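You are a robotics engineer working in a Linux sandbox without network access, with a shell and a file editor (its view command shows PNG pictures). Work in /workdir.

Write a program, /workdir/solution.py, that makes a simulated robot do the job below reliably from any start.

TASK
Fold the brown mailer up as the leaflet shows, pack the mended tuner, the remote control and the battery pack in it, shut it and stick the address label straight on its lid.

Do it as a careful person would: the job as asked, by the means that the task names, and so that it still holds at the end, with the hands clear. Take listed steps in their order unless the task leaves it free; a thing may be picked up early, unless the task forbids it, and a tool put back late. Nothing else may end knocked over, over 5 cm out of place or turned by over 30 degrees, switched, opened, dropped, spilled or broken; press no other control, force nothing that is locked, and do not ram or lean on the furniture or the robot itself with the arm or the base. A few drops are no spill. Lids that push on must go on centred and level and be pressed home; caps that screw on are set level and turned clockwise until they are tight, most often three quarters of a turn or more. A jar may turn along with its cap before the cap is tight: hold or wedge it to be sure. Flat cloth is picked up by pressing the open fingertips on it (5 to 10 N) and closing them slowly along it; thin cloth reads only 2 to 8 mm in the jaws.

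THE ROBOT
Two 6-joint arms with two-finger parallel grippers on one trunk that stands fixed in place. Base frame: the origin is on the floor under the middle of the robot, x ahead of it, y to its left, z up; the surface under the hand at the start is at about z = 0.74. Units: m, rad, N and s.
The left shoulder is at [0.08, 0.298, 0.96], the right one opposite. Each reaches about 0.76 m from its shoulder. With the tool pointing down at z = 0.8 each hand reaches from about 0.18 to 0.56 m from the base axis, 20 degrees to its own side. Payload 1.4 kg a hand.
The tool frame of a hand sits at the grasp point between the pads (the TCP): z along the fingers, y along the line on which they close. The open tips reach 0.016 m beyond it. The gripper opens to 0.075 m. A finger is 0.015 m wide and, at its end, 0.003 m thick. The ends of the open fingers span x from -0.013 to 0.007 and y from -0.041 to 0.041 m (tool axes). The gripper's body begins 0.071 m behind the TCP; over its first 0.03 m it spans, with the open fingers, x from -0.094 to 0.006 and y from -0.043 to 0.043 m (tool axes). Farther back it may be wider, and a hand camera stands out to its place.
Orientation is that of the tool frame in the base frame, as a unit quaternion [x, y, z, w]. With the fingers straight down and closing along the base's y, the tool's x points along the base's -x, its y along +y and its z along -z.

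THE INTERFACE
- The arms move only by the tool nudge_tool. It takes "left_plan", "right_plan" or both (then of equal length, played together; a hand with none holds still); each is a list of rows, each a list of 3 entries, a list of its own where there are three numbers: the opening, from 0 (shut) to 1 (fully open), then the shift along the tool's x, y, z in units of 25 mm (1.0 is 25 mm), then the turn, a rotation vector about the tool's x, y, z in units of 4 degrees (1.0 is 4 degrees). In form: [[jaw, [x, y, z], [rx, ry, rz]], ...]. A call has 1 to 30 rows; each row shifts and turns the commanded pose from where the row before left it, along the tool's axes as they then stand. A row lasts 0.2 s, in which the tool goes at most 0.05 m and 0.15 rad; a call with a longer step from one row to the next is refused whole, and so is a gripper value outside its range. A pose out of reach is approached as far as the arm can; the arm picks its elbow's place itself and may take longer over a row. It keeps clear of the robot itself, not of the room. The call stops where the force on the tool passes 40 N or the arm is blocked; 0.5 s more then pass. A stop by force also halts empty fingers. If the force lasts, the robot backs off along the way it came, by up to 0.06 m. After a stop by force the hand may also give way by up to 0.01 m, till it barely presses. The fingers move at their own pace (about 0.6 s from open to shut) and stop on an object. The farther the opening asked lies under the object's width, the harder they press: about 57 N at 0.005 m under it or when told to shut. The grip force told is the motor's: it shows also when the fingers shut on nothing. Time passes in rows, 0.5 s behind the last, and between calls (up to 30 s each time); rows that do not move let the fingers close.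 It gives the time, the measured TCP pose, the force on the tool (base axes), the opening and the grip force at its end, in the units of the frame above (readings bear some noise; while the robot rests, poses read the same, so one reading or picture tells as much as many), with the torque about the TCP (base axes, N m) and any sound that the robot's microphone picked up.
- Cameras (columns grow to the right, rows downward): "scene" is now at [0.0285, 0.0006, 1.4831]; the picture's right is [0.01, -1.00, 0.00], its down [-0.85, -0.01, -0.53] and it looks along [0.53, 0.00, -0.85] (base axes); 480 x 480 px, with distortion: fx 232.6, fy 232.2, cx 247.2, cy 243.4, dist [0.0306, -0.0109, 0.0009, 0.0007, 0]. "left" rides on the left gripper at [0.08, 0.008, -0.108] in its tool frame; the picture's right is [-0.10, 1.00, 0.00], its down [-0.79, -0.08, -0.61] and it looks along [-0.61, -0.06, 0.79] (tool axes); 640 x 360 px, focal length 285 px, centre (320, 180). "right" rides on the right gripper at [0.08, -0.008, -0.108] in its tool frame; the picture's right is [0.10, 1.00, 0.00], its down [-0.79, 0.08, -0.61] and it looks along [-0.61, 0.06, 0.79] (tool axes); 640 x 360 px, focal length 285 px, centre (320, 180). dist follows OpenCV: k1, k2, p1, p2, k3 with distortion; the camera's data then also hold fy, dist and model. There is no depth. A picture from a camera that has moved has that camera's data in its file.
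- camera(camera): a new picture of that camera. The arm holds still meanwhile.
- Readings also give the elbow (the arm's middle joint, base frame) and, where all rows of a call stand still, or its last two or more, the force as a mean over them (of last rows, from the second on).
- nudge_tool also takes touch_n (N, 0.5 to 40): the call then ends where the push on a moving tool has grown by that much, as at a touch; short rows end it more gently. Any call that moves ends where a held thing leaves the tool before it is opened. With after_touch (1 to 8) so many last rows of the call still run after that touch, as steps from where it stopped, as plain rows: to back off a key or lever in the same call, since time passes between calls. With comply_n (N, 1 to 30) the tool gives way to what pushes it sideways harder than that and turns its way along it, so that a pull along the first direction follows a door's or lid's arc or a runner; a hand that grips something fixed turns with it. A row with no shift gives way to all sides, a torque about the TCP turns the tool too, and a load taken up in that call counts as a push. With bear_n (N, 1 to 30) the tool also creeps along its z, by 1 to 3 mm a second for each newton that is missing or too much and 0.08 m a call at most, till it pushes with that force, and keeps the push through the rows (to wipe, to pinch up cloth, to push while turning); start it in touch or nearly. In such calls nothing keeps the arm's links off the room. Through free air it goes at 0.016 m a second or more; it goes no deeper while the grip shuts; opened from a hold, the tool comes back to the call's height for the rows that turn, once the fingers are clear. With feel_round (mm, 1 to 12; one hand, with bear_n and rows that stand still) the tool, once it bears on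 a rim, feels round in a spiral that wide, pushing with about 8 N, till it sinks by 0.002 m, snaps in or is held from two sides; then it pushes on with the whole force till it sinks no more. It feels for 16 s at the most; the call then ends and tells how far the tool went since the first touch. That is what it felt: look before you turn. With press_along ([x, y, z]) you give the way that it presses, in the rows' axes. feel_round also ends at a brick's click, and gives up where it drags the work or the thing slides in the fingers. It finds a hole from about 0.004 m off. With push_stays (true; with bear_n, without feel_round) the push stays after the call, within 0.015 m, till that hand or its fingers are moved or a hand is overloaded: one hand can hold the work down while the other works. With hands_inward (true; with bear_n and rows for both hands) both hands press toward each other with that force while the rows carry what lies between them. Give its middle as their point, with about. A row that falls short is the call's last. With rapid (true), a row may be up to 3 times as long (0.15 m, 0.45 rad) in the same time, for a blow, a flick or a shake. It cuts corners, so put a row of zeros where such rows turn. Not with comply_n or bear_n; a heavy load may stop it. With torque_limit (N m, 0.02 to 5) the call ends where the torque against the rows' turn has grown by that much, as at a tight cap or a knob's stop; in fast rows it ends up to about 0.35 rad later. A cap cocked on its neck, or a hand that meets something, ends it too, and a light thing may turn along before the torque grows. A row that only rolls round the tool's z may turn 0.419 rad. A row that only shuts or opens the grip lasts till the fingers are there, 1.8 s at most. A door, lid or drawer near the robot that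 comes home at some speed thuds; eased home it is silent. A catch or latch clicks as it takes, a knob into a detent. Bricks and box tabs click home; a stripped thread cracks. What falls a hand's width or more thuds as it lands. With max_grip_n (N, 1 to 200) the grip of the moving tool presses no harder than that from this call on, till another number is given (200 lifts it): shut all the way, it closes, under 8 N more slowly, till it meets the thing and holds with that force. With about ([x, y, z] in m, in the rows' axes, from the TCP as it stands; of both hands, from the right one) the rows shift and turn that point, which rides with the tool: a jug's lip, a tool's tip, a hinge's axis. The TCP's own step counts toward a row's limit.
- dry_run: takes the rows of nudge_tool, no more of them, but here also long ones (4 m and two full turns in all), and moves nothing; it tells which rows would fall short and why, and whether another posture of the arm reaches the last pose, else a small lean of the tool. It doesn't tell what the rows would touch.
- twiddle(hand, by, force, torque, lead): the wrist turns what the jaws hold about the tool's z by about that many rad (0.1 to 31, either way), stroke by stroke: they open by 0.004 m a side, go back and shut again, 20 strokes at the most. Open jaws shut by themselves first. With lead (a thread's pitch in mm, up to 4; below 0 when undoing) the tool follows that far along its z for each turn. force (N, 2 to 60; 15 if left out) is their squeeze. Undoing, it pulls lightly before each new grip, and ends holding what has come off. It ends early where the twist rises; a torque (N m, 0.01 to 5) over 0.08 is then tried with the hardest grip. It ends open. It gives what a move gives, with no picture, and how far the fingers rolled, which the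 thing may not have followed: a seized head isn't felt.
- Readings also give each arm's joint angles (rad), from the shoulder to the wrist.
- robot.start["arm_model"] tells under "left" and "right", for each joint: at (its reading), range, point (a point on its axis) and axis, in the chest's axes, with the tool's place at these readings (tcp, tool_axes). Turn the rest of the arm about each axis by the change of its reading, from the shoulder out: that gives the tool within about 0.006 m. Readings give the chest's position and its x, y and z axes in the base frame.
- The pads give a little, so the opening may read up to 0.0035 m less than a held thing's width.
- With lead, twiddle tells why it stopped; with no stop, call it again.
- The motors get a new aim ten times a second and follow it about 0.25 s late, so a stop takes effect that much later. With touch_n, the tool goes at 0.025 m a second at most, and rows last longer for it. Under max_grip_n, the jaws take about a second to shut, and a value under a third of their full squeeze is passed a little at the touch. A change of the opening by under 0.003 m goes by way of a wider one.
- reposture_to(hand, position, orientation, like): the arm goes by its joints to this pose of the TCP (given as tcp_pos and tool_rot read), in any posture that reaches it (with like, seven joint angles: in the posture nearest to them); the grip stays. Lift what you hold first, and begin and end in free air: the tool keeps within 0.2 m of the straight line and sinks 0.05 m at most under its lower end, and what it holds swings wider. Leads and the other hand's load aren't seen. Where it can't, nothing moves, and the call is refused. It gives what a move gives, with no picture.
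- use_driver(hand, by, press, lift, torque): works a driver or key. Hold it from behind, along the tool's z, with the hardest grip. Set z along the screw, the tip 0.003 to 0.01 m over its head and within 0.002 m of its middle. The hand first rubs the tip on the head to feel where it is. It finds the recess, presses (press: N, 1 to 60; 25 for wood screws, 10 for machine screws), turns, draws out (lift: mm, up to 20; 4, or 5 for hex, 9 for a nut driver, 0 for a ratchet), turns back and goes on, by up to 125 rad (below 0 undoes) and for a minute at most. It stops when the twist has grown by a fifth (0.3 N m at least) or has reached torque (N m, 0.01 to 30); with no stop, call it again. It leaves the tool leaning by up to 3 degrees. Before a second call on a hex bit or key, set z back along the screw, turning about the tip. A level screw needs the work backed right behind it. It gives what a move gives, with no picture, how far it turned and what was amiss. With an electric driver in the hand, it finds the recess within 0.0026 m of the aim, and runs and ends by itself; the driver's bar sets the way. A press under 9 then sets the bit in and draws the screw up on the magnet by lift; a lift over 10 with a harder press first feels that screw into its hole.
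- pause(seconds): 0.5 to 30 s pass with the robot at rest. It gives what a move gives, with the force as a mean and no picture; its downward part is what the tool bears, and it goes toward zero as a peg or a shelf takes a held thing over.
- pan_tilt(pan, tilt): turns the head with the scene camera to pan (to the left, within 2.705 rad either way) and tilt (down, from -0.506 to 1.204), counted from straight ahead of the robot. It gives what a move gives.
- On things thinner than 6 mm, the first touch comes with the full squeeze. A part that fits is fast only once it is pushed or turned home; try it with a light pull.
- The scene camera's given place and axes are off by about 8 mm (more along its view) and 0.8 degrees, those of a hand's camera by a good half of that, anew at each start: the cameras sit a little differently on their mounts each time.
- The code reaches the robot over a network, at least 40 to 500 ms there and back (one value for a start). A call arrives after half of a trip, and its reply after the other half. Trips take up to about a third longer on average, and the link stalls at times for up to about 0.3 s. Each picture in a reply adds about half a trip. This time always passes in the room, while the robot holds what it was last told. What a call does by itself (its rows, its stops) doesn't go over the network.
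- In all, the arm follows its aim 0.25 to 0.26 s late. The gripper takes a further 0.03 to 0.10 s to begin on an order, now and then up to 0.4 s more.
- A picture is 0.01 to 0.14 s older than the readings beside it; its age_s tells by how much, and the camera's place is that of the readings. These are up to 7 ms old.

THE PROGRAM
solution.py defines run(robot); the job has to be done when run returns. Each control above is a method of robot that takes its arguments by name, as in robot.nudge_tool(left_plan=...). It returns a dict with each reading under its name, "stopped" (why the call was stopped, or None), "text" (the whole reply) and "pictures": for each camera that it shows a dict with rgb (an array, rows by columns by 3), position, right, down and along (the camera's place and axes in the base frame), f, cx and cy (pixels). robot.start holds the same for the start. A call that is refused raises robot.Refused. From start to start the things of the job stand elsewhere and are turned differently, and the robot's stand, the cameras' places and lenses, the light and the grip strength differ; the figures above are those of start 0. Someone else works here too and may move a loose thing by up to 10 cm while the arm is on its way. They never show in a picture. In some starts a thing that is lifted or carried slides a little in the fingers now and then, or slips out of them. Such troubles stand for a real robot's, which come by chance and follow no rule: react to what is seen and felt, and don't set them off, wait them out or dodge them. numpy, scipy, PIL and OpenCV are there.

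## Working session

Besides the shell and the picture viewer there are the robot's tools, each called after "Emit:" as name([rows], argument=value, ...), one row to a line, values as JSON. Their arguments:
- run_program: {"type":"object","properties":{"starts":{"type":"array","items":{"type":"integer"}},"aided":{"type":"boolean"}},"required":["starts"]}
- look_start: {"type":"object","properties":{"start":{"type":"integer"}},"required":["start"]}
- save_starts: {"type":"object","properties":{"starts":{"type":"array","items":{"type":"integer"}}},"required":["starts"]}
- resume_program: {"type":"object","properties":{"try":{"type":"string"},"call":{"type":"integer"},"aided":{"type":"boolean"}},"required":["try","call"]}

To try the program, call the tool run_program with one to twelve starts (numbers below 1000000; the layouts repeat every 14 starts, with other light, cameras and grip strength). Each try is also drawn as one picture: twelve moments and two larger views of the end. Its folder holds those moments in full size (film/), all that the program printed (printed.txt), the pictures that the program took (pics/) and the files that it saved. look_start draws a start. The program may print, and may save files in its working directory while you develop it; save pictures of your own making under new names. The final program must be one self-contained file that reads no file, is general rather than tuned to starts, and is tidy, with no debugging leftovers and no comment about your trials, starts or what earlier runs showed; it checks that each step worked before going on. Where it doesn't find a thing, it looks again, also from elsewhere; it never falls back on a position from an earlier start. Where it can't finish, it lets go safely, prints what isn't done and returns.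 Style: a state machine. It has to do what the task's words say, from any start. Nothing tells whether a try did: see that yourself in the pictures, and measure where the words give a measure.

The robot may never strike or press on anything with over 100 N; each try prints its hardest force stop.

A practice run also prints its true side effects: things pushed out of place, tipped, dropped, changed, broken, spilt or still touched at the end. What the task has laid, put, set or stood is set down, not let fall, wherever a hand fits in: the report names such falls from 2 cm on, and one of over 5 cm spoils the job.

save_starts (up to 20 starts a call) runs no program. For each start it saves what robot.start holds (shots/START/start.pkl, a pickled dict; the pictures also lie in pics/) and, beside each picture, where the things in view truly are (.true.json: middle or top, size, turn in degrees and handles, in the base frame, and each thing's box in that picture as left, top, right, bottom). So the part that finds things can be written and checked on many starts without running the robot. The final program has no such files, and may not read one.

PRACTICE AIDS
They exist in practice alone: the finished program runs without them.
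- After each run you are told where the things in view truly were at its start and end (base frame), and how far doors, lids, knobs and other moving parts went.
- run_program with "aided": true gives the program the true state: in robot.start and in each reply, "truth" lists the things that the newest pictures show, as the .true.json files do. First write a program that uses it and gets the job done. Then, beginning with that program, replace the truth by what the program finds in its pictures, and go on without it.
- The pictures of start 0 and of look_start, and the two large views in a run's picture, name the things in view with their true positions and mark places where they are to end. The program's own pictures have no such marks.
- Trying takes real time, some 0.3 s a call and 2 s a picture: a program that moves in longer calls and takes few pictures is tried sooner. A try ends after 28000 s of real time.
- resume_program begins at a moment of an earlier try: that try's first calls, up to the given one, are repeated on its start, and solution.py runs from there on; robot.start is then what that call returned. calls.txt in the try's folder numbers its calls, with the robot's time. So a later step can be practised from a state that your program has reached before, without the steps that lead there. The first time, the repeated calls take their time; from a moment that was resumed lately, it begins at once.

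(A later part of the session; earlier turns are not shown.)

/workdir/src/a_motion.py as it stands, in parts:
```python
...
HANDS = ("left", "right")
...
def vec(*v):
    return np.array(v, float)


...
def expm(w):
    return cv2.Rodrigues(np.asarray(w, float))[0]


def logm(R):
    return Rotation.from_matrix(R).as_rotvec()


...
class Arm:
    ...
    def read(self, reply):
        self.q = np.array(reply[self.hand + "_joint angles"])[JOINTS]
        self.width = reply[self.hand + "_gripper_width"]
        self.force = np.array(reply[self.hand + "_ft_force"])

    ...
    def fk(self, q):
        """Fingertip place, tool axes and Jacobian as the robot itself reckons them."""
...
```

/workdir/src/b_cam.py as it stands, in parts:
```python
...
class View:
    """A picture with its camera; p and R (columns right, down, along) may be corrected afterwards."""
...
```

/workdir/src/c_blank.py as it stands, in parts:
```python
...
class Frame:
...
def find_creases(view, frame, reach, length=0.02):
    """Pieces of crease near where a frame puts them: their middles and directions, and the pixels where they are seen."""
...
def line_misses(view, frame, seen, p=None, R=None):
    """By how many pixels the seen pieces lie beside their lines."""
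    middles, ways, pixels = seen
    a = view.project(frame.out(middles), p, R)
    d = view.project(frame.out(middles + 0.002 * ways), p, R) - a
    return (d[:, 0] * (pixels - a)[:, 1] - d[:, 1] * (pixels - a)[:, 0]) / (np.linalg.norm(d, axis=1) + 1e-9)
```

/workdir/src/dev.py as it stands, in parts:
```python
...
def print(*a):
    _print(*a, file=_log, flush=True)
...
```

```bash
cd /workdir && cat src/b_cam.py src/c_blank.py src/dev.py t_cal.py && cat src/exp6.py && cat mock.py
```

```text
# ---------------------------------------------------------------- pictures

class View:
    """A picture with its camera; p and R (columns right, down, along) may be corrected afterwards."""

    def __init__(self, picture):
        self.rgb = np.asarray(picture["rgb"], np.uint8)
        self.p = np.array(picture["position"], float)
        self.R = Rotation.from_matrix(np.array([picture[k] for k in ("right", "down", "along")]).T).as_matrix()
        self.f = vec(picture["f"], picture.get("fy", picture["f"]))
        self.c = vec(picture["cx"], picture["cy"]) - 0.5
        self.dist = np.array(picture.get("dist", np.zeros(5)), float)
        self.size = self.rgb.shape[1::-1]

    def project(self, points, p=None, R=None):
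        local = (np.asarray(points) - (self.p if p is None else p)) @ (self.R if R is None else R)
        depth = np.maximum(local[..., 2], 1e-3)
        x, y = np.clip(local[..., 0] / depth, -2, 2), np.clip(local[..., 1] / depth, -2, 2)
        k1, k2, p1, p2, _ = self.dist
        r2 = np.minimum(x * x + y * y, 2.5)
        gain = 1 + k1 * r2 + k2 * r2 * r2
        xd = x * gain + 2 * p1 * x * y + p2 * (r2 + 2 * x * x)
        yd = y * gain + p1 * (r2 + 2 * y * y) + 2 * p2 * x * y
        return np.stack([xd, yd], -1) * self.f + self.c

    def rays(self, pixels):
        K = np.array([[self.f[0], 0, self.c[0]], [0, self.f[1], self.c[1]], [0, 0, 1]])
        xy = cv2.undistortPoints(np.asarray(pixels, float).reshape(-1, 1, 2), K, self.dist).reshape(-1, 2)
        return np.c_[xy, np.ones(len(xy))] @ self.R.T

    def on_level(self, pixels, z):
        rays = self.rays(pixels)
        return self.p + rays * ((z - self.p[2]) / rays[:, 2:])

    def inside(self, pixels, margin=0):
        return ((pixels >= margin) & (pixels <= np.array(self.size) - 1 - margin)).all(-1)

    def warp(self, points, image=None):
        """The picture's colours at a grid of points."""
        uv = self.project(points).astype(np.float32)
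        return cv2.remap(self.rgb if image is None else image, uv[..., 0], uv[..., 1], cv2.INTER_LINEAR)


# ---------------------------------------------------------------- the flat blank
# The mailer's own axes: u from the front wall to the lid, v to the left, origin under the middle of its floor.

CARD = 0.003


def crease_list():
    """The creases of the flat blank: two ends and the width of the dark band."""
    lines = [((u, -half), (u, half), 0.006) for u, half in ((-0.064, 0.096), (0.064, 0.096), (0.1377, 0.088), (0.262, 0.084))]
    for s in (1, -1):
        lines += [((-0.058, s * 0.103), (0.058, s * 0.103), 0.006), ((-0.056, s * 0.18), (0.056, s * 0.18), 0.012),
                  ((-0.126, s * 0.1002), (-0.072, s * 0.1002), 0.006), ((0.072, s * 0.1002), (0.126, s * 0.1002), 0.006),
                  ((0.146, s * 0.092), (0.254, s * 0.092), 0.006)]
    return lines


def crease_pieces(length):
    """The creases cut in short pieces: middles, directions, widths."""
    pieces = []
    for a, b, width in crease_list():
        a, b = vec(*a, CARD), vec(*b, CARD)
        n = max(1, round(np.linalg.norm(b - a) / length))
        pieces += [(a + (b - a) * (i + 0.5) / n, unit(b - a), width) for i in range(n)]
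    return [np.array(column) for column in zip(*pieces)]


class Frame:
    def __init__(self, origin, yaw):
        self.o, self.yaw, self.R = np.array(origin, float), yaw, rot(Z, yaw)

    def out(self, points):
        return self.o + np.asarray(points, float) @ self.R.T

    def into(self, points):
        return (np.asarray(points, float) - self.o) @ self.R


def brownness(rgb):
    """Where a picture shows card or wood."""
    r, g, b = cv2.GaussianBlur(rgb, (0, 0), 1.0).astype(np.float32).transpose(2, 0, 1) + 1
    return (r > 1.25 * b) & (r > 1.02 * g) & (g > 1.1 * b) & (r > 55)


def log_grey(view):
    """Log brightness; not a number where the picture is not brown."""
    grey = np.log(view.rgb.astype(np.float32) @ np.float32([0.35, 0.55, 0.1]) + 4)
    grey[~ndimage.binary_erosion(brownness(view.rgb))] = np.nan
    return grey


def darkness_map(view, frame, us, vs, step):
    """Narrow dark bands, seen from above on a grid in a frame."""
    u, v = np.meshgrid(np.arange(*us, step), np.arange(*vs, step), indexing="ij")
    points = frame.out(np.stack([u, v, np.full_like(u, CARD)], -1))
    grey = view.warp(points, log_grey(view))
    known = np.isfinite(grey) & view.inside(view.project(points), 2)
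    grey, weight = np.where(known, grey, 0).astype(np.float32), known.astype(np.float32)

    def blur(size):
        return cv2.GaussianBlur(grey, (0, 0), size / step) / (cv2.GaussianBlur(weight, (0, 0), size / step) + 1e-6)

    return np.clip(blur(0.006) - blur(0.002), -0.03, 0.03) * weight


def match_creases(view, near, reach, turns):
    """The blank's frame by a search within reach of near, and how well the creases match there."""
    step, us, vs = 0.002, vec(-0.13, 0.28), vec(-0.2, 0.2)
    shape = (len(np.arange(*us, step)), len(np.arange(*vs, step)))
    drawn, card = np.zeros(shape, np.float32), np.zeros(shape, np.float32)

    def cell(p):
        return round((p[1] - vs[0]) / step), round((p[0] - us[0]) / step)

    for a, b, width in crease_list():
        cv2.line(drawn, cell(a), cell(b), 1.0, round(width / step) - 1)
    for a, b in (((-0.125, -0.14), (0.125, 0.14)), ((-0.055, -0.2), (0.055, 0.2)), ((0.1, -0.1), (0.28, 0.1))):
        cv2.rectangle(card, cell(a), cell(b), 1.0, -1)
    pattern = (cv2.GaussianBlur(drawn, (0, 0), 1.2) - cv2.GaussianBlur(drawn, (0, 0), 3.5)) * card
    best = (-1.0, near)
    for turn in turns:
        frame = Frame(near.o, near.yaw + turn)
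        dark = darkness_map(view, frame, us + [-reach, reach], vs + [-reach, reach], step)
        energy = cv2.matchTemplate(dark * dark, card, cv2.TM_CCORR) + 2e-5 * card.sum()
        score = cv2.matchTemplate(dark, pattern, cv2.TM_CCORR) / np.sqrt(energy * (pattern ** 2).sum())
        i, j = np.unravel_index(score.argmax(), score.shape)
        if score[i, j] > best[0]:
            best = (score[i, j], Frame(frame.out([i * step - reach, j * step - reach, 0]), frame.yaw))
    return best[1], best[0]


def find_creases(view, frame, reach, length=0.02):
    """Pieces of crease near where a frame puts them: their middles and directions, and the pixels where they are seen."""
    middles, ways, widths = crease_pieces(length)
    across = np.cross(Z, ways)
    step = 0.0005
    offsets = np.arange(-reach - 0.014, reach + 0.0141, step)
    along = np.linspace(-0.45, 0.45, 15) * length
    points = frame.out(middles[:, None, None] + along[None, :, None, None] * ways[:, None, None]
                       + offsets[None, None, :, None] * across[:, None, None])
    flat = points.reshape(-1, len(offsets), 3)
    grey = np.where(view.inside(view.project(flat), 2), view.warp(flat, log_grey(view)), np.nan)
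    profiles = grey.reshape(points.shape[:3]).mean(1)
    found = []
    for middle, way, side, width, profile in zip(middles, ways, across, widths, profiles):
        gap = round((0.5 * width + 0.0025) / step)
        smooth = ndimage.gaussian_filter1d(profile, 0.2 * width / step, truncate=2)
        dip = (np.roll(smooth, gap) + np.roll(smooth, -gap)) / 2 - smooth
        dip = np.where(np.isfinite(dip) & (np.abs(offsets) <= reach), dip, -1)
        k = dip.argmax()
        if 0.025 < dip[k] < 0.2 and min(dip[k - 1], dip[k + 1]) > -1:
            found.append((middle, way, view.project(frame.out(middle + offsets[k] * side))))
    return [np.array(column) for column in zip(*found)] if found else [np.zeros((0, 3)), np.zeros((0, 3)), np.zeros((0, 2))]


def line_misses(view, frame, seen, p=None, R=None):
    """By how many pixels the seen pieces lie beside their lines."""
    middles, ways, pixels = seen
    a = view.project(frame.out(middles), p, R)
    d = view.project(frame.out(middles + 0.002 * ways), p, R) - a
    return (d[:, 0] * (pixels - a)[:, 1] - d[:, 1] * (pixels - a)[:, 0]) / (np.linalg.norm(d, axis=1) + 1e-9)

# ---------------------------------------------------------------- development helpers
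import pickle, time
np.set_printoptions(precision=4, suppress=True, linewidth=220)
SHORT = {'front wall': 'F', 'back wall': 'B', 'lid': 'Lid', 'tuck flap': 'T', 'left front ear': 'lfe', 'right front ear': 'rfe', 'left back ear': 'lbe', 'right back ear': 'rbe',
         'left outer wall': 'lo', 'left wall top': 'lt', 'left inner wall': 'li', 'right outer wall': 'ro', 'right wall top': 'rt', 'right inner wall': 'ri', 'left lid wing': 'lw', 'right lid wing': 'rw'}
TR = {}
FRESH = set()
_log = open('log.txt', 'w')
_print = print
def print(*a):
    _print(*a, file=_log, flush=True)
def note(r):
    FRESH.clear()
    for t in r.get('truth') or []:
        TR[t['name']] = t; FRESH.add(t['name'])
    extra = [l for l in r['text'].split('\n') if not l.startswith(('t:', 'left_', 'right_', 'chest', 'head', 'left joints', 'right joints', 'taken', 'stops so far'))]
    if extra: print('   !!', ' | '.join(extra)[:400])
_take = Body.take
def take(self, r):
    _take(self, r); note(r)
    for a in self.arms.values():
        if getattr(a, 'miss', 0) > 0.002: print('   !! miss', a.hand, round(a.miss, 4), a.q_goal); a.miss = 0
Body.take = take
def true_box():
    t = TR['brown mailer']
    return vec(*t['centre'][:2], 0.74), rot(Z, t['yaw'] + 90)
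def show(b, tag=''):
    t = TR['brown mailer']; o, R = true_box()
    s = ' '.join(f"{v}={TR['brown mailer ' + k]['now']:.0f}" for k, v in SHORT.items() if 'brown mailer ' + k in FRESH and abs(TR['brown mailer ' + k]['now']) > 0.5)
    f = lambda v: '(' + ','.join(f'{x * 1000:.0f}' for x in v) + ')'
    print(f"{b.reply['t']:.0f}s {tag}: box{f(t['centre'])} y{t['yaw'] + 90:.0f} t{t['tilt']} {s} |", ' '.join(f"{a.hand[0]}{f(R.T @ (a.now.p - o))}e{f(R.T @ (a.now.p - a.goal.p))}F{f(R.T @ a.force / 1000)}" for a in b.arms.values()))
import pickle,time
exec(''.join(open(f'src/{f}.py').read() for f in('a_motion','b_cam','c_blank')))
np.set_printoptions(precision=1,suppress=True,linewidth=200)
acc=[];OUT={}
for st in (4,1):
  D=pickle.load(open(f'runs/011_start{st}/cal.pkl','rb'))
  T=D['truth'];t=T['brown mailer']
  d=vec(*T['brown mailer left inner wall']['centre'])-T['brown mailer right inner wall']['centre']
  F=Frame([*t['centre'][:2],0.74],np.degrees(np.arctan2(-d[0],d[1])))
  V=View(D['scene'][1]);t0=time.time()
  f,sc=match_creases(V,Frame([0.35,0,0.74],0),0.2,np.arange(-40,41,2));print('scene',(f.o-F.o)*1000,f.yaw-F.yaw,sc,time.time()-t0)
  OUT[st]=[]
  for h,q,way,pic in D['shots']:
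    V=View(pic);p0,R0=V.p.copy(),V.R.copy()
    f,sc=match_creases(V,F,0.03,np.arange(-6,6.1,1.5))
    x=np.zeros(6)
    for k,reach in enumerate((0.008,0.005,0.003,0.002)):
        seen=find_creases(V,f if k==0 else F,reach)
        r=least_squares(lambda x:np.r_[line_misses(V,F,seen,p0+x[:3],expm(x[3:])@R0),x[:3]/0.03,x[3:]/0.1],x,loss='soft_l1' if k<2 else 'cauchy',f_scale=0.7)
        x=r.x;V.p,V.R=p0+x[:3],expm(x[3:])@R0
    a=Arm(D['start'],h);pt,Rt,_=a.fk(q)
    tip=V.p+expm(x[3:])@(pt-p0)
    print(h[0],q,'%.2f'%sc,len(seen[0]),'%.2f'%np.median(abs(r.fun[:-6])),'tip',(tip-pt)*1000,'rot',np.degrees(x[3:]),'tool',np.degrees(Rt.T@x[3:]))
    OUT[st].append((h,q,way,pic,seen,F.o,F.yaw,D['start']))
    u,v=np.meshgrid(np.arange(0.34,-0.15,-0.0005),np.arange(0.27,-0.0001,-0.0005),indexing='ij')
    for s in (1,-1):
        G=F.out(np.stack([u,s*v,0*u+0.003],-1));im=V.warp(G);px=V.project(G)
        ok=V.inside(px,2)&(np.linalg.norm(G-V.p,axis=-1)<0.33)&((px[...,1]<125)|(abs(px[...,0]-320)>150))
        acc.append((im,ok))
pickle.dump(OUT,open('/tmp/seen.pkl','wb'))
S=sum(im*ok[...,None].astype(np.float32) for im,ok in acc)/(sum(ok*1. for im,ok in acc)[...,None]+1e-6)
S=np.clip((S-70)*2.2+20,0,255).astype(np.uint8).transpose(1,0,2)[:,::-1].copy()
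S=cv2.resize(S,None,fx=2,fy=2,interpolation=cv2.INTER_CUBIC)
cv2.imwrite('v/a.png',S[...,::-1])
def run(robot):
    b=Body(robot);L,Rt=b.left,b.right
    home={L:Pose([0.27,0.47,0.97],ori(0)),Rt:Pose([0.27,-0.47,0.97],ori(0))}
    b.move(home)
    r=robot.camera(camera='scene');note(r)
    o,B=true_box()
    D={'scene':[r['pictures']['scene']],'truth':dict(TR),'start':{k:v for k,v in robot.start.items() if k!='pictures'},'shots':[],'touch':[]}
    b.take(robot.pan_tilt(pan=0,tilt=1.05))
    D['scene'].append(robot.camera(camera='scene')['pictures']['scene'])
    rng=np.random.default_rng(int(o[0]*1000))
    for A in (L,Rt):
        s=A.side
        for k in range(14):
            while 1:
                p=o+B@vec(rng.uniform(-0.08,0.14),s*rng.uniform(-0.08,0.16),rng.uniform(0.04,0.12))
                R=ori(-s*rng.uniform(0,100),rng.uniform(-10,30),rng.uniform(-50,50))
                q,e=A.solve(p,R)
                if e<1e-4 and (p+R@vec(0.09,0,-0.124))[0]>0.2 and abs(q[5])<1.7:break
            b.move({A:Pose(p,R)},rest=3)
            D['shots'].append((A.hand,A.q.copy(),A.way.copy(),robot.camera(camera=A.hand)['pictures'][A.hand]))
            if k%3==0:
                b.move({A:Pose([p[0],p[1],0.765],R)})
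                b.move({A:Pose([p[0],p[1],0.735],R)},speed=0.02)
                D['touch'].append((A.hand,A.q.copy(),A.force.copy()))
                b.move({A:Pose(p,R)});show(b,'touch')
        b.move({A:A.goal.but(by=(0,0,0.08))},home)
    D['end']=dict(TR)
    pickle.dump(D,open('cal.pkl','wb'))
"""Kinematic stand-in for the robot: catches crashes and reach problems offline."""
import sys, pickle, json, runpy, os, numpy as np
from scipy.spatial.transform import Rotation as Rot
sys.path.insert(0,'/workdir/src')
import kin
class Mock:
    class Refused(Exception): pass
    def __init__(s,n):
        s.start=pickle.load(open(f'/workdir/shots/{n}/start.pkl','rb'))
        T={}
        for c in ['scene','left','right']:
            for t in json.load(open(f'/workdir/shots/{n}/pics/000_{c}.true.json'))['things']: T[t['name']]=t
        s.truth=list(T.values()); s.start['truth']=s.truth
        s.K={h:kin.Kin(s.start,h) for h in('left','right')}
        s.q={h:k.q0.copy() for h,k in s.K.items()}; s.qc={h:k.q0.copy() for h,k in s.K.items()}
        s.c={h:k.fk(k.q0) for h,k in s.K.items()}; s.w={h:0.075 for h in s.K}; s.t=0; s.calls=0
    def rep(s):
        r={'stopped':None,'text':'t: 0','t':s.t,'truth':s.truth,'pictures':{}}
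        for h in s.K:
            r[h+'_joint angles']=list(np.insert(s.q[h],2,0)); r[h+'_gripper_width']=s.w[h]; r[h+'_ft_force']=[0,0,0]; r[h+'_torque']=[0,0,0]; r[h+'_gripper_force']=0
            p,R=s.K[h].fk(s.q[h]); r[h+'_tcp_pos']=list(p); r[h+'_tool_rot']=list(Rot.from_matrix(R).as_quat())
        return r
    def nudge_tool(s,**kw):
        s.calls+=1
        for h in s.K:
            rows=kw.get(h+'_plan')
            if not rows: continue
            assert len(rows)<=30
            for j,d,w in rows:
                d=np.array(d)*0.025;w=np.radians(np.array(w)*4)
                assert np.linalg.norm(d)<=0.05 and np.linalg.norm(w)<=0.15 and 0<=j<=1
                p,R=s.c[h]; s.c[h]=(p+R@d,R@Rot.from_rotvec(w).as_matrix()); s.w[h]=j*0.075
                s.qc[h],e=s.K[h].ik(*s.c[h],s.qc[h],8)
                f=np.array([0.005,0.0165+0.016*np.sin(s.qc[h][1]),0.0175,0.015,0.0125,0.0125])
                s.q[h]=np.clip(s.q[h],s.qc[h]-f,s.qc[h]+f)
            n=len(rows)
        s.t+=0.2*n+0.9
        return s.rep()
    def pause(s,seconds): s.t+=seconds; return s.rep()
    def reposture_to(s,**k): return s.rep()
    def pan_tilt(s,**k): return s.rep()
    def camera(s,camera): return {'stopped':None,'text':'taken','truth':s.truth,'pictures':{camera:s.start['pictures'][camera]}}
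if __name__=='__main__':
    os.makedirs('/tmp/mock',exist_ok=True); os.chdir('/tmp/mock')
    m=Mock(int(sys.argv[1])); runpy.run_path('/workdir/solution.py')['run'](m)
    print('time',round(m.t),'calls',m.calls); os.system("grep -A1 '!!' log.txt | cut -c1-150 | head -30")
```

```bash
cd /workdir && rm -f v/a.png && python3 - <<'E'
import pickle
for st in (4,1):
    D=pickle.load(open(f'runs/011_start{st}/cal.pkl','rb'))
    print(D['truth']['brown mailer']); print(D['end']['brown mailer']); print(list(D['end']))
    print(D['end']['brown mailer left outer wall'])
E
sed -i "s/T=D\['truth'\]/T=D['end']/" t_cal.py && time python3 t_cal.py
```

```text
{'name': 'brown mailer', 'centre': [0.383, -0.06, 0.741], 'size': [0.206, 0.128, 0.003], 'yaw': -77.0, 'tilt': 0, 'foot_top_z': [0.74, 0.743]}
{'name': 'brown mailer', 'centre': [0.382, -0.06, 0.742], 'size': [0.206, 0.128, 0.003], 'yaw': -77.0, 'tilt': 0, 'foot_top_z': [0.74, 0.743]}
['brown mailer', 'mended tuner', 'brown mailer inside', 'remote control', 'battery pack', 'address label', 'label feeder', 'folded grey t-shirt', 'brown mailer right inner wall', 'brown mailer right front ear', 'white button', 'brown mailer right wall top', 'green t-shirt', 'brown mailer right outer wall', 'black socket collar', 'brown mailer left front ear', 'brown mailer left outer wall', 'brown mailer left wall top', 'brown mailer left inner wall', 'brown mailer front wall', 'brown mailer left back ear', 'brown mailer back wall', 'brown mailer left lid wing', 'brown mailer lid', 'brown mailer right back ear', 'brown mailer tuck flap', 'brown mailer right lid wing']
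{'name': 'brown mailer left outer wall', 'centre': [0.351, 0.076, 0.742], 'moves': 'turns', 'axis': [0.97, 0.23, 0.0], 'pivot': [0.359, 0.04, 0.741], 'now': 0.0, 'shut_open': [90.0, 0.0]}
{'name': 'brown mailer', 'centre': [0.36, 0.023, 0.741], 'size': [0.206, 0.128, 0.003], 'yaw': -110.0, 'tilt': 0, 'foot_top_z': [0.74, 0.743]}
{'name': 'brown mailer', 'centre': [0.36, 0.023, 0.742], 'size': [0.206, 0.128, 0.003], 'yaw': -110.0, 'tilt': 0, 'foot_top_z': [0.74, 0.743]}
['brown mailer', 'mended tuner', 'brown mailer inside', 'remote control', 'battery pack', 'address label', 'label feeder', 'folded grey t-shirt', 'brown mailer right inner wall', 'brown mailer left front ear', 'brown mailer left inner wall', 'brown mailer left wall top', 'brown mailer right wall top', 'brown mailer left outer wall', 'green t-shirt', 'brown mailer back wall', 'brown mailer front wall', 'brown mailer left back ear', 'brown mailer right outer wall', 'brown mailer right back ear', 'brown mailer right front ear', 'brown mailer left lid wing', 'brown mailer lid', 'brown mailer tuck flap', 'brown mailer right lid wing']
{'name': 'brown mailer left outer wall', 'centre': [0.409, 0.154, 0.742], 'moves': 'turns', 'axis': [0.94, -0.35, 0.0], 'pivot': [0.396, 0.12, 0.742], 'now': 0.0, 'shut_open': [90.0, 0.0]}
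scene [ 1.9 -9.9  0. ] 1.0740008752940504 0.5105516 1.7610232830047607
l [0.8 0.5 1.7 0.9 1.5 0.2] 0.32 49 0.17 tip [-0.1 15.3  0.2] rot [3.1 0.7 2.9] tool [-2.3  2.3 -2.9]
l [ 0.7  0.7  1.3  1.   1.3 -1.7] 0.22 36 0.26 tip [-0.8 14.  -3.5] rot [3.9 1.9 2.7] tool [ 3.4  1.8 -3.3]
l [ 1.   0.7  1.7  0.6  1.7 -0. ] 0.24 47 0.13 tip [ 1.2 17.1 -0.9] rot [2.6 0.6 3. ] tool [-1.5  2.8 -2.6]
l [ 0.5  0.7  1.6  0.6  1.6 -0.5] 0.26 41 0.06 tip [-4.8  8.7 -1.6] rot [1.9 2.1 3.1] tool [ 0.   3.1 -2.8]
l [ 0.7  0.4  2.   0.4  1.5 -0.2] 0.19 54 0.18 tip [-1.2 15.7 -4.6] rot [2.6 2.1 3.1] tool [-0.8  3.2 -3.1]
l [ 0.9  0.3  2.1  0.3  1.7 -0.2] 0.17 54 0.09 tip [ 0.  16.9 -5.1] rot [2.1 1.5 2.9] tool [-0.6  3.  -2.3]
l [0.6 0.6 1.7 0.5 1.7 0.4] 0.22 4 0.53 tip [-0. -0. -0.] rot [ 0.  0. -0.] tool [0. 0. 0.]
l [0.7 0.8 1.3 1.  1.6 1.3] 0.28 3 0.79 tip [0. 0. 0.] rot [-0.  0.  0.] tool [ 0.  0. -0.]
l [ 0.7  0.8  1.4  0.5  1.6 -0.6] 0.17 40 0.09 tip [-2.6 14.1 -7.5] rot [2.4 2.5 3.1] tool [ 0.6  3.6 -2.8]
l [ 0.9  0.4  2.1  0.4  1.5 -0.5] 0.17 20 0.33 tip [ 1.6  1.4 13.9] rot [-0.1  3.9  0.6] tool [ 3.7  0.5 -1.4]
l [ 0.9  1.   1.   1.3  1.6 -1.1] 0.26 27 0.11 tip [ 3.7 15.6  2.5] rot [ 3.4 -1.   2.9] tool [ 0.9  3.1 -3.3]
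l [ 0.8  0.5  1.7  0.6  1.2 -1.5] 0.16 18 0.12 tip [-1.4 13.3 -5.9] rot [4.3 1.4 2.3] tool [ 3.   3.2 -2.6]
l [0.8 0.9 1.3 0.8 1.6 0. ] 0.19 44 0.26 tip [-3.3 10.3 -0.6] rot [2.5 1.1 2.8] tool [-1.5  2.7 -2.4]
l [ 1.   0.8  1.3  1.   1.6 -1. ] 0.17 13 0.05 tip [ 7.3  6.9 -1.1] rot [ 3.6 -0.   2.9] tool [ 1.3  3.4 -3. ]
r [0.5 0.6 1.6 0.7 1.5 0.5] 0.25 37 0.16 tip [  7.5 -16.6  -1.6] rot [-2.8  2.7  2.9] tool [ 2.1  3.4 -2.8]
r [ 0.4  0.3  2.   0.6  1.4 -1. ] 0.24 51 0.09 tip [ 3.1 -2.  -1.9] rot [-2.2  3.   3.1] tool [-3.6  2.3 -2.4]
r [ 0.5  0.5  1.7  0.8  1.2 -1.3] 0.27 33 0.28 tip [ 3.5 -4.1  1.1] rot [-2.   2.3  2.6] tool [-3.6  1.3 -1.2]
r [0.4 0.4 2.1 0.6 1.6 0.5] 0.19 15 0.10 tip [  4.3 -12.5  -0.8] rot [-1.8  1.5  3.2] tool [ 1.6  1.3 -3.4]
r [ 0.8  0.8  1.4  1.1  1.6 -1.1] 0.27 24 0.06 tip [ 8.2 -8.6  0.4] rot [-2.6  2.6  2.7] tool [-3.   1.8 -3. ]
r [ 0.5  0.3  2.2  0.4  1.5 -0.9] 0.20 1 2.51 tip [0. 0. 0.] rot [0. 0. 0.] tool [-0. -0. -0.]
r [ 0.3  1.   1.   1.2  1.6 -1.1] 0.27 38 0.10 tip [2.9 1.8 1.1] rot [-0.7  3.9  3.2] tool [-3.8  1.4 -3.2]
r [ 0.6  0.6  1.6  1.1  1.6 -0.8] 0.24 42 0.07 tip [ 9.2 -5.1  1.2] rot [-1.6  4.1  3. ] tool [-3.2  2.6 -3.4]
r [0.6 0.6 1.6 0.9 1.6 0.6] 0.21 4 0.79 tip [0. 0. 0.] rot [0. 0. 0.] tool [0. 0. 0.]
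r [ 0.7  0.7  1.6  0.9  1.6 -0.5] 0.26 44 0.20 tip [10.5 -9.8  2.1] rot [-2.6  3.4  3. ] tool [-2.2  3.7 -2.9]
r [ 0.6  0.4  1.9  1.   1.6 -1. ] 0.20 2 1.49 tip [0. 0. 0.] rot [0. 0. 0.] tool [-0. -0. -0.]
r [ 0.5  0.9  1.3  1.   1.6 -1.1] 0.25 34 0.05 tip [ 6.1 -1.7  2.2] rot [-1.4  3.4  3.1] tool [-3.2  1.4 -3.3]
r [ 0.4  0.7  1.5  1.   1.6 -0.9] 0.31 36 0.04 tip [ 6.  -0.9  0.5] rot [-1.3  4.3  3.4] tool [-3.7  2.2 -3.7]
r [0.8 1.  0.8 1.4 1.5 0.1] 0.34 2 0.58 tip [ 0.  0. -0.] rot [0. 0. 0.] tool [-0. -0. -0.]
scene [-22.3 -10.    0. ] 0.4641023519728904 0.51040405 1.6102805137634277
l [ 0.8  0.9  1.1  1.2  1.6 -0.5] 0.27 46 0.09 tip [12.6 15.2  1.1] rot [4.  1.9 0.8] tool [ 0.7  4.4 -0.6]
l [0.5 0.4 2.  0.6 1.6 0.7] 0.23 0 nan tip [0. 0. 0.] rot [0. 0. 0.] tool [0. 0. 0.]
l [ 0.6  0.4  1.8  1.   1.6 -0.8] 0.16 37 0.35 tip [ 9.2 11.7 -2.5] rot [2.5 2.8 0.7] tool [ 2.2  3.  -0.7]
l [ 0.6  0.3  1.9  0.4  1.5 -0.3] 0.12 19 0.06 tip [-3.6 21.9 10.2] rot [4.5 4.6 1.4] tool [ 0.3  6.5 -1.2]
l [ 0.5  0.8  1.4  0.6  1.5 -0.8] 0.23 32 0.09 tip [ 5.2 11.1 -5.5] rot [3.2 3.5 0.7] tool [ 2.6  4.  -0.6]
l [ 0.8  0.6  1.5  0.5  1.5 -0.1] 0.13 14 0.18 tip [-1.9 30.1  8.3] rot [-0.2  3.5  0.3] tool [ 2.3  2.1 -1.7]
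l [ 0.8  0.6  1.8  0.8  1.5 -1.4] 0.13 21 0.13 tip [ 9.9 14.  -4.7] rot [3.4 1.5 0.6] tool [ 3.3  1.7 -0.7]
l [ 0.4  0.6  1.7  0.5  1.5 -0.4] 0.11 23 0.23 tip [ 9.2 19.1 -2.3] rot [ 0.5  9.2 -1.5] tool [ 6.7  6.5 -0.7]
l [ 0.5  0.7  1.6  0.8  1.5 -1.2] 0.28 45 0.26 tip [ 8.2 10.9 -0.8] rot [2.9 3.  0.7] tool [ 3.4  2.4 -1. ]
l [ 0.6  1.1  0.7  1.1  1.5 -0. ] 0.24 27 0.10 tip [ 2.5 17.8 -2.7] rot [4.3 2.4 1.2] tool [-2.6  4.3 -1.2]
l [ 0.6  1.2  0.6  1.4  1.7 -0.7] 0.28 36 0.21 tip [ 4.6 14.9 -0.9] rot [2.9 2.7 0.8] tool [ 1.8  3.5 -0.4]
l [ 0.9  0.5  1.9  0.6  1.3 -0.6] 0.10 5 1.56 tip [ 0.  0. -0.] rot [ 0. -0.  0.] tool [-0.  0. -0.]
l [ 0.6  1.   0.9  1.   1.6 -0.2] 0.23 31 0.12 tip [ 5.  14.6 -2.5] rot [4.3 3.3 0.7] tool [-0.8  5.4 -0.2]
l [0.4 0.6 1.8 0.5 1.7 0.4] 0.23 1 1.13 tip [0. 0. 0.] rot [0. 0. 0.] tool [0. 0. 0.]
r [ 0.5  0.7  1.6  0.8  1.6 -0.5] 0.23 35 0.10 tip [  1.4 -12.1   1.6] rot [-1.2  5.8 -0.8] tool [-3.9  4.4  0.8]
r [ 0.4  0.2  2.   0.5  1.4 -0. ] 0.16 49 0.18 tip [-0.9 -8.6 -6.3] rot [-0.8  6.1 -0. ] tool [-1.4  5.7  1.8]
r [1.  0.8 1.4 0.7 1.7 0.7] 0.14 49 0.19 tip [ 10.7 -23.2  -3.3] rot [-3.7  4.8 -0.4] tool [ 2.4  5.6 -0. ]
r [ 0.6  1.1  0.9  1.2  1.6 -0.6] 0.19 22 0.06 tip [-17.1  -7.4   3.3] rot [-4.1 -0.3 -0.9] tool [1.6 3.8 1. ]
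r [0.5 0.8 1.5 0.5 1.6 0.5] 0.17 20 0.19 tip [ -2.  -14.4 -11.5] rot [-3.   0.2  0.4] tool [ 2.7  0.4 -1.4]
r [ 0.8  0.9  1.2  1.2  1.6 -0.8] 0.28 30 0.10 tip [  6.3 -18.7   2.7] rot [-2.8  4.  -1. ] tool [-4.2  2.6  0.6]
r [0.9 1.1 0.8 1.1 1.6 0.6] 0.18 46 0.24 tip [  9.4 -23.6   0.1] rot [-3.2  5.  -0.6] tool [2.  5.6 0.4]
r [ 0.8  0.5  1.9  0.8  1.6 -0.3] 0.16 26 0.06 tip [  4.5 -15.7   3.4] rot [-2.9  4.6 -0.7] tool [-3.3  4.5  0.4]
r [ 0.7  0.6  1.5  1.   1.5 -0.8] 0.26 29 0.18 tip [  2.1 -15.2   0.9] rot [-3.4  4.  -0.3] tool [-3.9  3.4  0.9]
r [ 0.9  0.6  1.7  1.   1.6 -0.7] 0.21 26 0.33 tip [ 10.5 -27.3   5.6] rot [2.  5.2 0.3] tool [-4.9 -2.4 -1.2]
r [0.5 1.  1.2 1.2 1.6 0.6] 0.22 1 0.98 tip [0. 0. 0.] rot [ 0.  0. -0.] tool [0. 0. 0.]
r [ 0.7  0.1  2.3  0.3  1.5 -0.5] 0.16 16 0.17 tip [ -8.9 -39.2   4.2] rot [ 1.5 -1.3 -2.5] tool [ 1.7 -1.5  2.2]
r [0.5 0.6 1.6 0.7 1.6 0.1] 0.24 39 0.22 tip [  0.5 -12.8  -2.9] rot [-1.7  5.8  0. ] tool [-0.7  6.   0.3]
r [0.8 0.6 1.5 1.1 1.5 1. ] 0.23 2 0.77 tip [0. 0. 0.] rot [ 0. -0.  0.] tool [-0. -0. -0.]
numpy/_core/fromnumeric.py:3860: RuntimeWarning: Mean of empty slice.
  return _methods._mean(a, axis=axis, dtype=dtype,
numpy/_core/_methods.py:144: RuntimeWarning: invalid value encountered in scalar divide
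  ret = ret.dtype.type(ret / rcount)

real	0m33.440s
user	0m33.079s
sys	0m1.341s
```

View /workdir/start0/pics/000_scene.png

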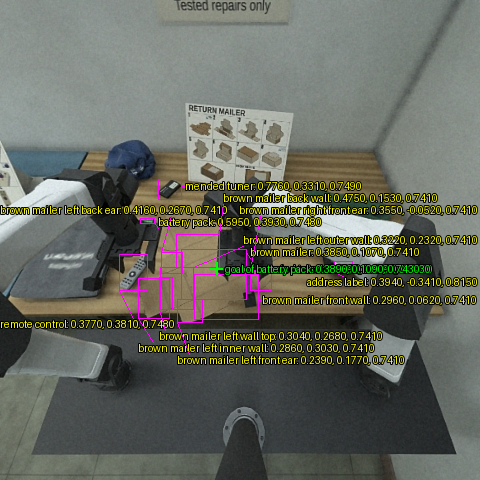

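View /workdir/v/a.png

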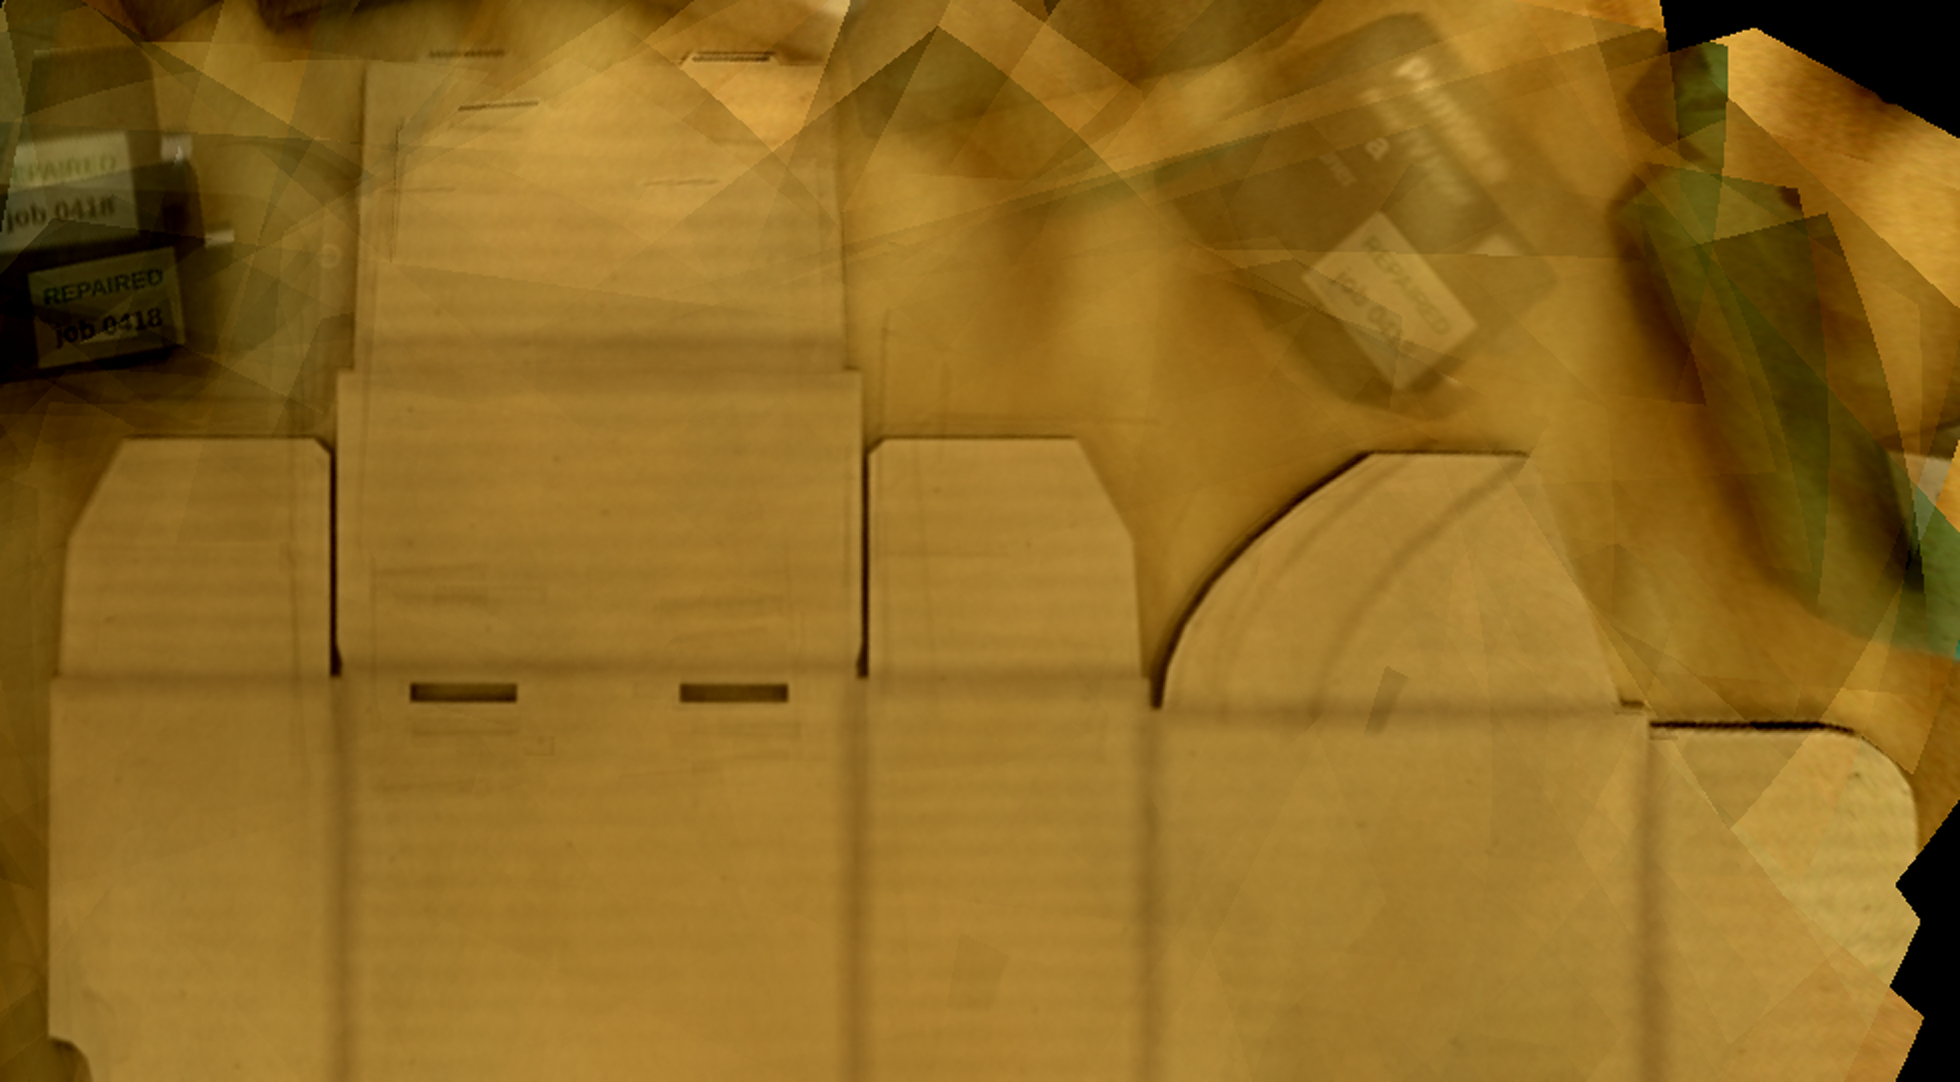

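```bash
cd /workdir
cat > t_cal2.py <<'E'
import pickle,time,sys
exec(''.join(open(f'src/{f}.py').read() for f in('a_motion','b_cam','c_blank')))
np.set_printoptions(precision=2,suppress=True,linewidth=200)
S=pickle.load(open('/tmp/seen.pkl','rb'))
def chain(a,q):
    R, t = np.eye(3), np.zeros(3)
    points, axes = np.zeros((6, 3)), np.zeros((6, 3))
    for i in range(6):
        points[i], axes[i] = R @ a.points[i] + t, R @ a.axes[i]
        R = R @ expm(a.axes[i] * (q[i] - a.q0[i]))
        t = points[i] - R @ a.points[i]
    return points,axes,R@a.p0+t,R@a.R0
def grav(a,q):
    P,A,p,R=chain(a,q)
    # masses: upper arm, forearm, wrist, hand
    M=[(1,(P[1]+P[2])/2,1.3),(2,(P[2]+P[3])/2,0.9),(3,(P[3]+P[4])/2,0.45),(4,(P[4]+P[5])/2,0.35),(5,p+R@vec(0,0,-0.12),0.6),(5,p+R@vec(0.07,0,-0.125),0.1)]
    return np.array([sum(np.cross(c-P[j],-9.81*m*Z)@A[j] for l,c,m in M if l>=j) for j in range(6)])
G=[]
for st in S:
  for h in HANDS:
    sh=[s for s in S[st] if s[0]==h]; a=Arm(sh[0][7],h); F=Frame(sh[0][5],sh[0][6]); L=[]
    for _,q,way,pic,seen,*_ in sh:
        V=View(pic);p,R,_=a.fk(q)
        L.append(dict(q=q,way=way,V=V,seen=seen,mp=R.T@(V.p-p),mR=R.T@V.R,g=grav(a,q)))
    print(st,h,'mount',np.mean([l['mp'] for l in L],0)*1000,np.std([l['mp'] for l in L],0)*1000,np.degrees(np.std([logm(L[0]['mR'].T@l['mR']) for l in L],0)))
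    G.append((st,h,a,F,L))
print(np.array([l['g'] for l in G[0][4]]))
def cam(a,l,x,c):
    p,R,_=a.fk(l['q']+x[:6]+c[:6]*l['g']+c[6:12]*l['way'])
    return p+R@(l['mp']+x[6:9]),R@expm(x[9:12])@l['mR']
def res1(g,x,c):
    st,h,a,F,L=g
    return np.concatenate([line_misses(l['V'],F,l['seen'],*cam(a,l,x,c)) for l in L if len(l['seen'][0])]+[0.3*x[:6]/0.05,0.3*x[6:9]/0.004,0.3*x[9:12]/0.008])
for g in G:
    st,h,a,F,L=g
    x=np.zeros(24)
    f=lambda x:np.r_[res1(g,x[:12],x[12:]),0.3*x[12:18]/vec(.01,.01,.01,.05,.05,.05),0.3*x[18:]/0.01]
    for k,reach in enumerate((0.006,0.004,0.003,0.003)):
        r=least_squares(f,x,loss='soft_l1' if k<1 else 'cauchy',f_scale=1.0,max_nfev=30);x=r.x
        for l in L:
            l['V'].p,l['V'].R=cam(a,l,x[:12],x[12:]);l['seen']=find_creases(l['V'],F,reach)
    print(st,h,'med',np.median(abs(r.fun)),'\n off',np.degrees(x[:6]),'mount',x[6:9]*1000,np.degrees(x[9:12]),'\n flex',np.degrees(x[12:18]),'way',np.degrees(x[18:]))
    print(' ',[(len(l['seen'][0]),round(float(np.median(abs(line_misses(l['V'],F,l['seen'])))),1)) for l in L])
pickle.dump([(st,h,F.o,F.yaw,[{k:v for k,v in l.items() if k!='V'}|{'p':l['V'].p,'R':l['V'].R} for l in L]) for st,h,a,F,L in G],open('/tmp/seen2.pkl','wb'))
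E
time python3 t_cal2.py
```

```text
4 left mount [  79.4     7.68 -124.17] [0.4  0.42 0.26] [0.06 0.04 0.05]
4 right mount [  80.41   -7.96 -122.55] [0.26 0.39 0.36] [0.06 0.08 0.06]
1 left mount [  79.71    7.19 -124.37] [0.45 0.31 0.27] [0.06 0.06 0.05]
1 right mount [  79.81   -8.08 -123.25] [0.23 0.21 0.1 ] [0.05 0.05 0.04]
[[ 0.    8.04  4.37 -0.12  0.09 -0.02]
 [ 0.   10.24  5.18  0.45 -0.23  0.07]
 [ 0.    9.14  4.17  0.03 -0.05  0.04]
 [ 0.    9.46  4.59  0.2  -0.17  0.05]
 [ 0.    7.36  4.34  0.26 -0.02 -0.01]
 [ 0.    6.96  4.26  0.32 -0.12  0.07]
 [ 0.    8.98  4.39  0.24  0.06  0.01]
 [ 0.   10.43  4.64  0.09  0.34 -0.01]
 [ 0.   10.65  4.95  0.48 -0.17  0.08]
 [ 0.    7.06  3.86  0.15 -0.16  0.03]
 [ 0.   11.1   4.47 -0.23 -0.35 -0.04]
 [ 0.    9.03  5.12  0.67 -0.18  0.13]
 [ 0.   10.49  4.54 -0.01 -0.02  0.02]
 [ 0.   10.24  4.48 -0.06 -0.3  -0.  ]]
4 left med 0.4731249270690997 
 off [-0.52 -0.01 -1.32  3.05  1.77  2.49] mount [3.37 3.37 4.55] [0.77 0.04 0.16] 
 flex [ 0.    0.01  0.13  0.44  0.1  -0.96] way [-0.31 -0.05  0.11 -0.09 -0.13 -0.19]
  [(44, 0.5), (39, 0.5), (36, 0.5), (23, 0.3), (53, 0.4), (54, 0.5), (27, 0.2), (30, 0.6), (40, 0.4), (37, 0.8), (23, 0.8), (26, 0.1), (38, 0.6), (27, 0.6)]
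4 right med 0.5577234759742675 
 off [-1.18  4.07 -3.78  4.48  0.27 -4.14] mount [-9.93 -5.89 -0.52] [-0.65 -0.34 -0.09] 
 flex [-0.   -0.25  0.25  0.37 -2.43  3.2 ] way [-0.27  0.11 -0.01 -0.26 -0.06 -0.22]
  [(37, 0.5), (50, 0.6), (32, 0.7), (37, 0.4), (17, 0.0), (49, 0.6), (18, 0.5), (42, 0.6), (19, 1.4), (43, 0.7), (40, 0.5), (35, 0.6), (30, 1.5), (26, 0.6)]
1 left med 0.5243047064125891 
 off [-1.47  3.06 -7.47  4.85 -2.22 -1.38] mount [-7.4   8.21  2.35] [-0.52  0.3  -0.21] 
 flex [ 0.   -0.15  1.13  0.1  -4.43  4.28] way [-0.37 -0.09  0.08  0.    1.6  -0.32]
  [(47, 0.7), (28, 0.8), (40, 0.4), (46, 0.5), (32, 0.5), (40, 0.2), (17, 0.7), (30, 0.4), (45, 0.5), (24, 0.8), (21, 0.7), (10, 0.5), (29, 1.5), (21, 0.3)]
1 right med 0.6751624555731008 
 off [-1.27 -4.87 -2.47  1.51  0.34 -0.97] mount [ -2.23 -11.88   1.58] [-2.24  6.43  0.05] 
 flex [  0.     0.29   0.64  -0.25  11.67 -46.69] way [-0.31 -0.29  0.22  0.2   0.41 -0.49]
  [(27, 0.5), (32, 0.6), (28, 0.9), (24, 0.8), (21, 1.2), (37, 0.8), (35, 0.6), (26, 0.6), (28, 0.7), (32, 0.8), (6, 0.7), (11, 0.8), (32, 0.7), (8, 0.6)]
real	0m23.764s
user	0m36.567s
sys	0m1.547s
```

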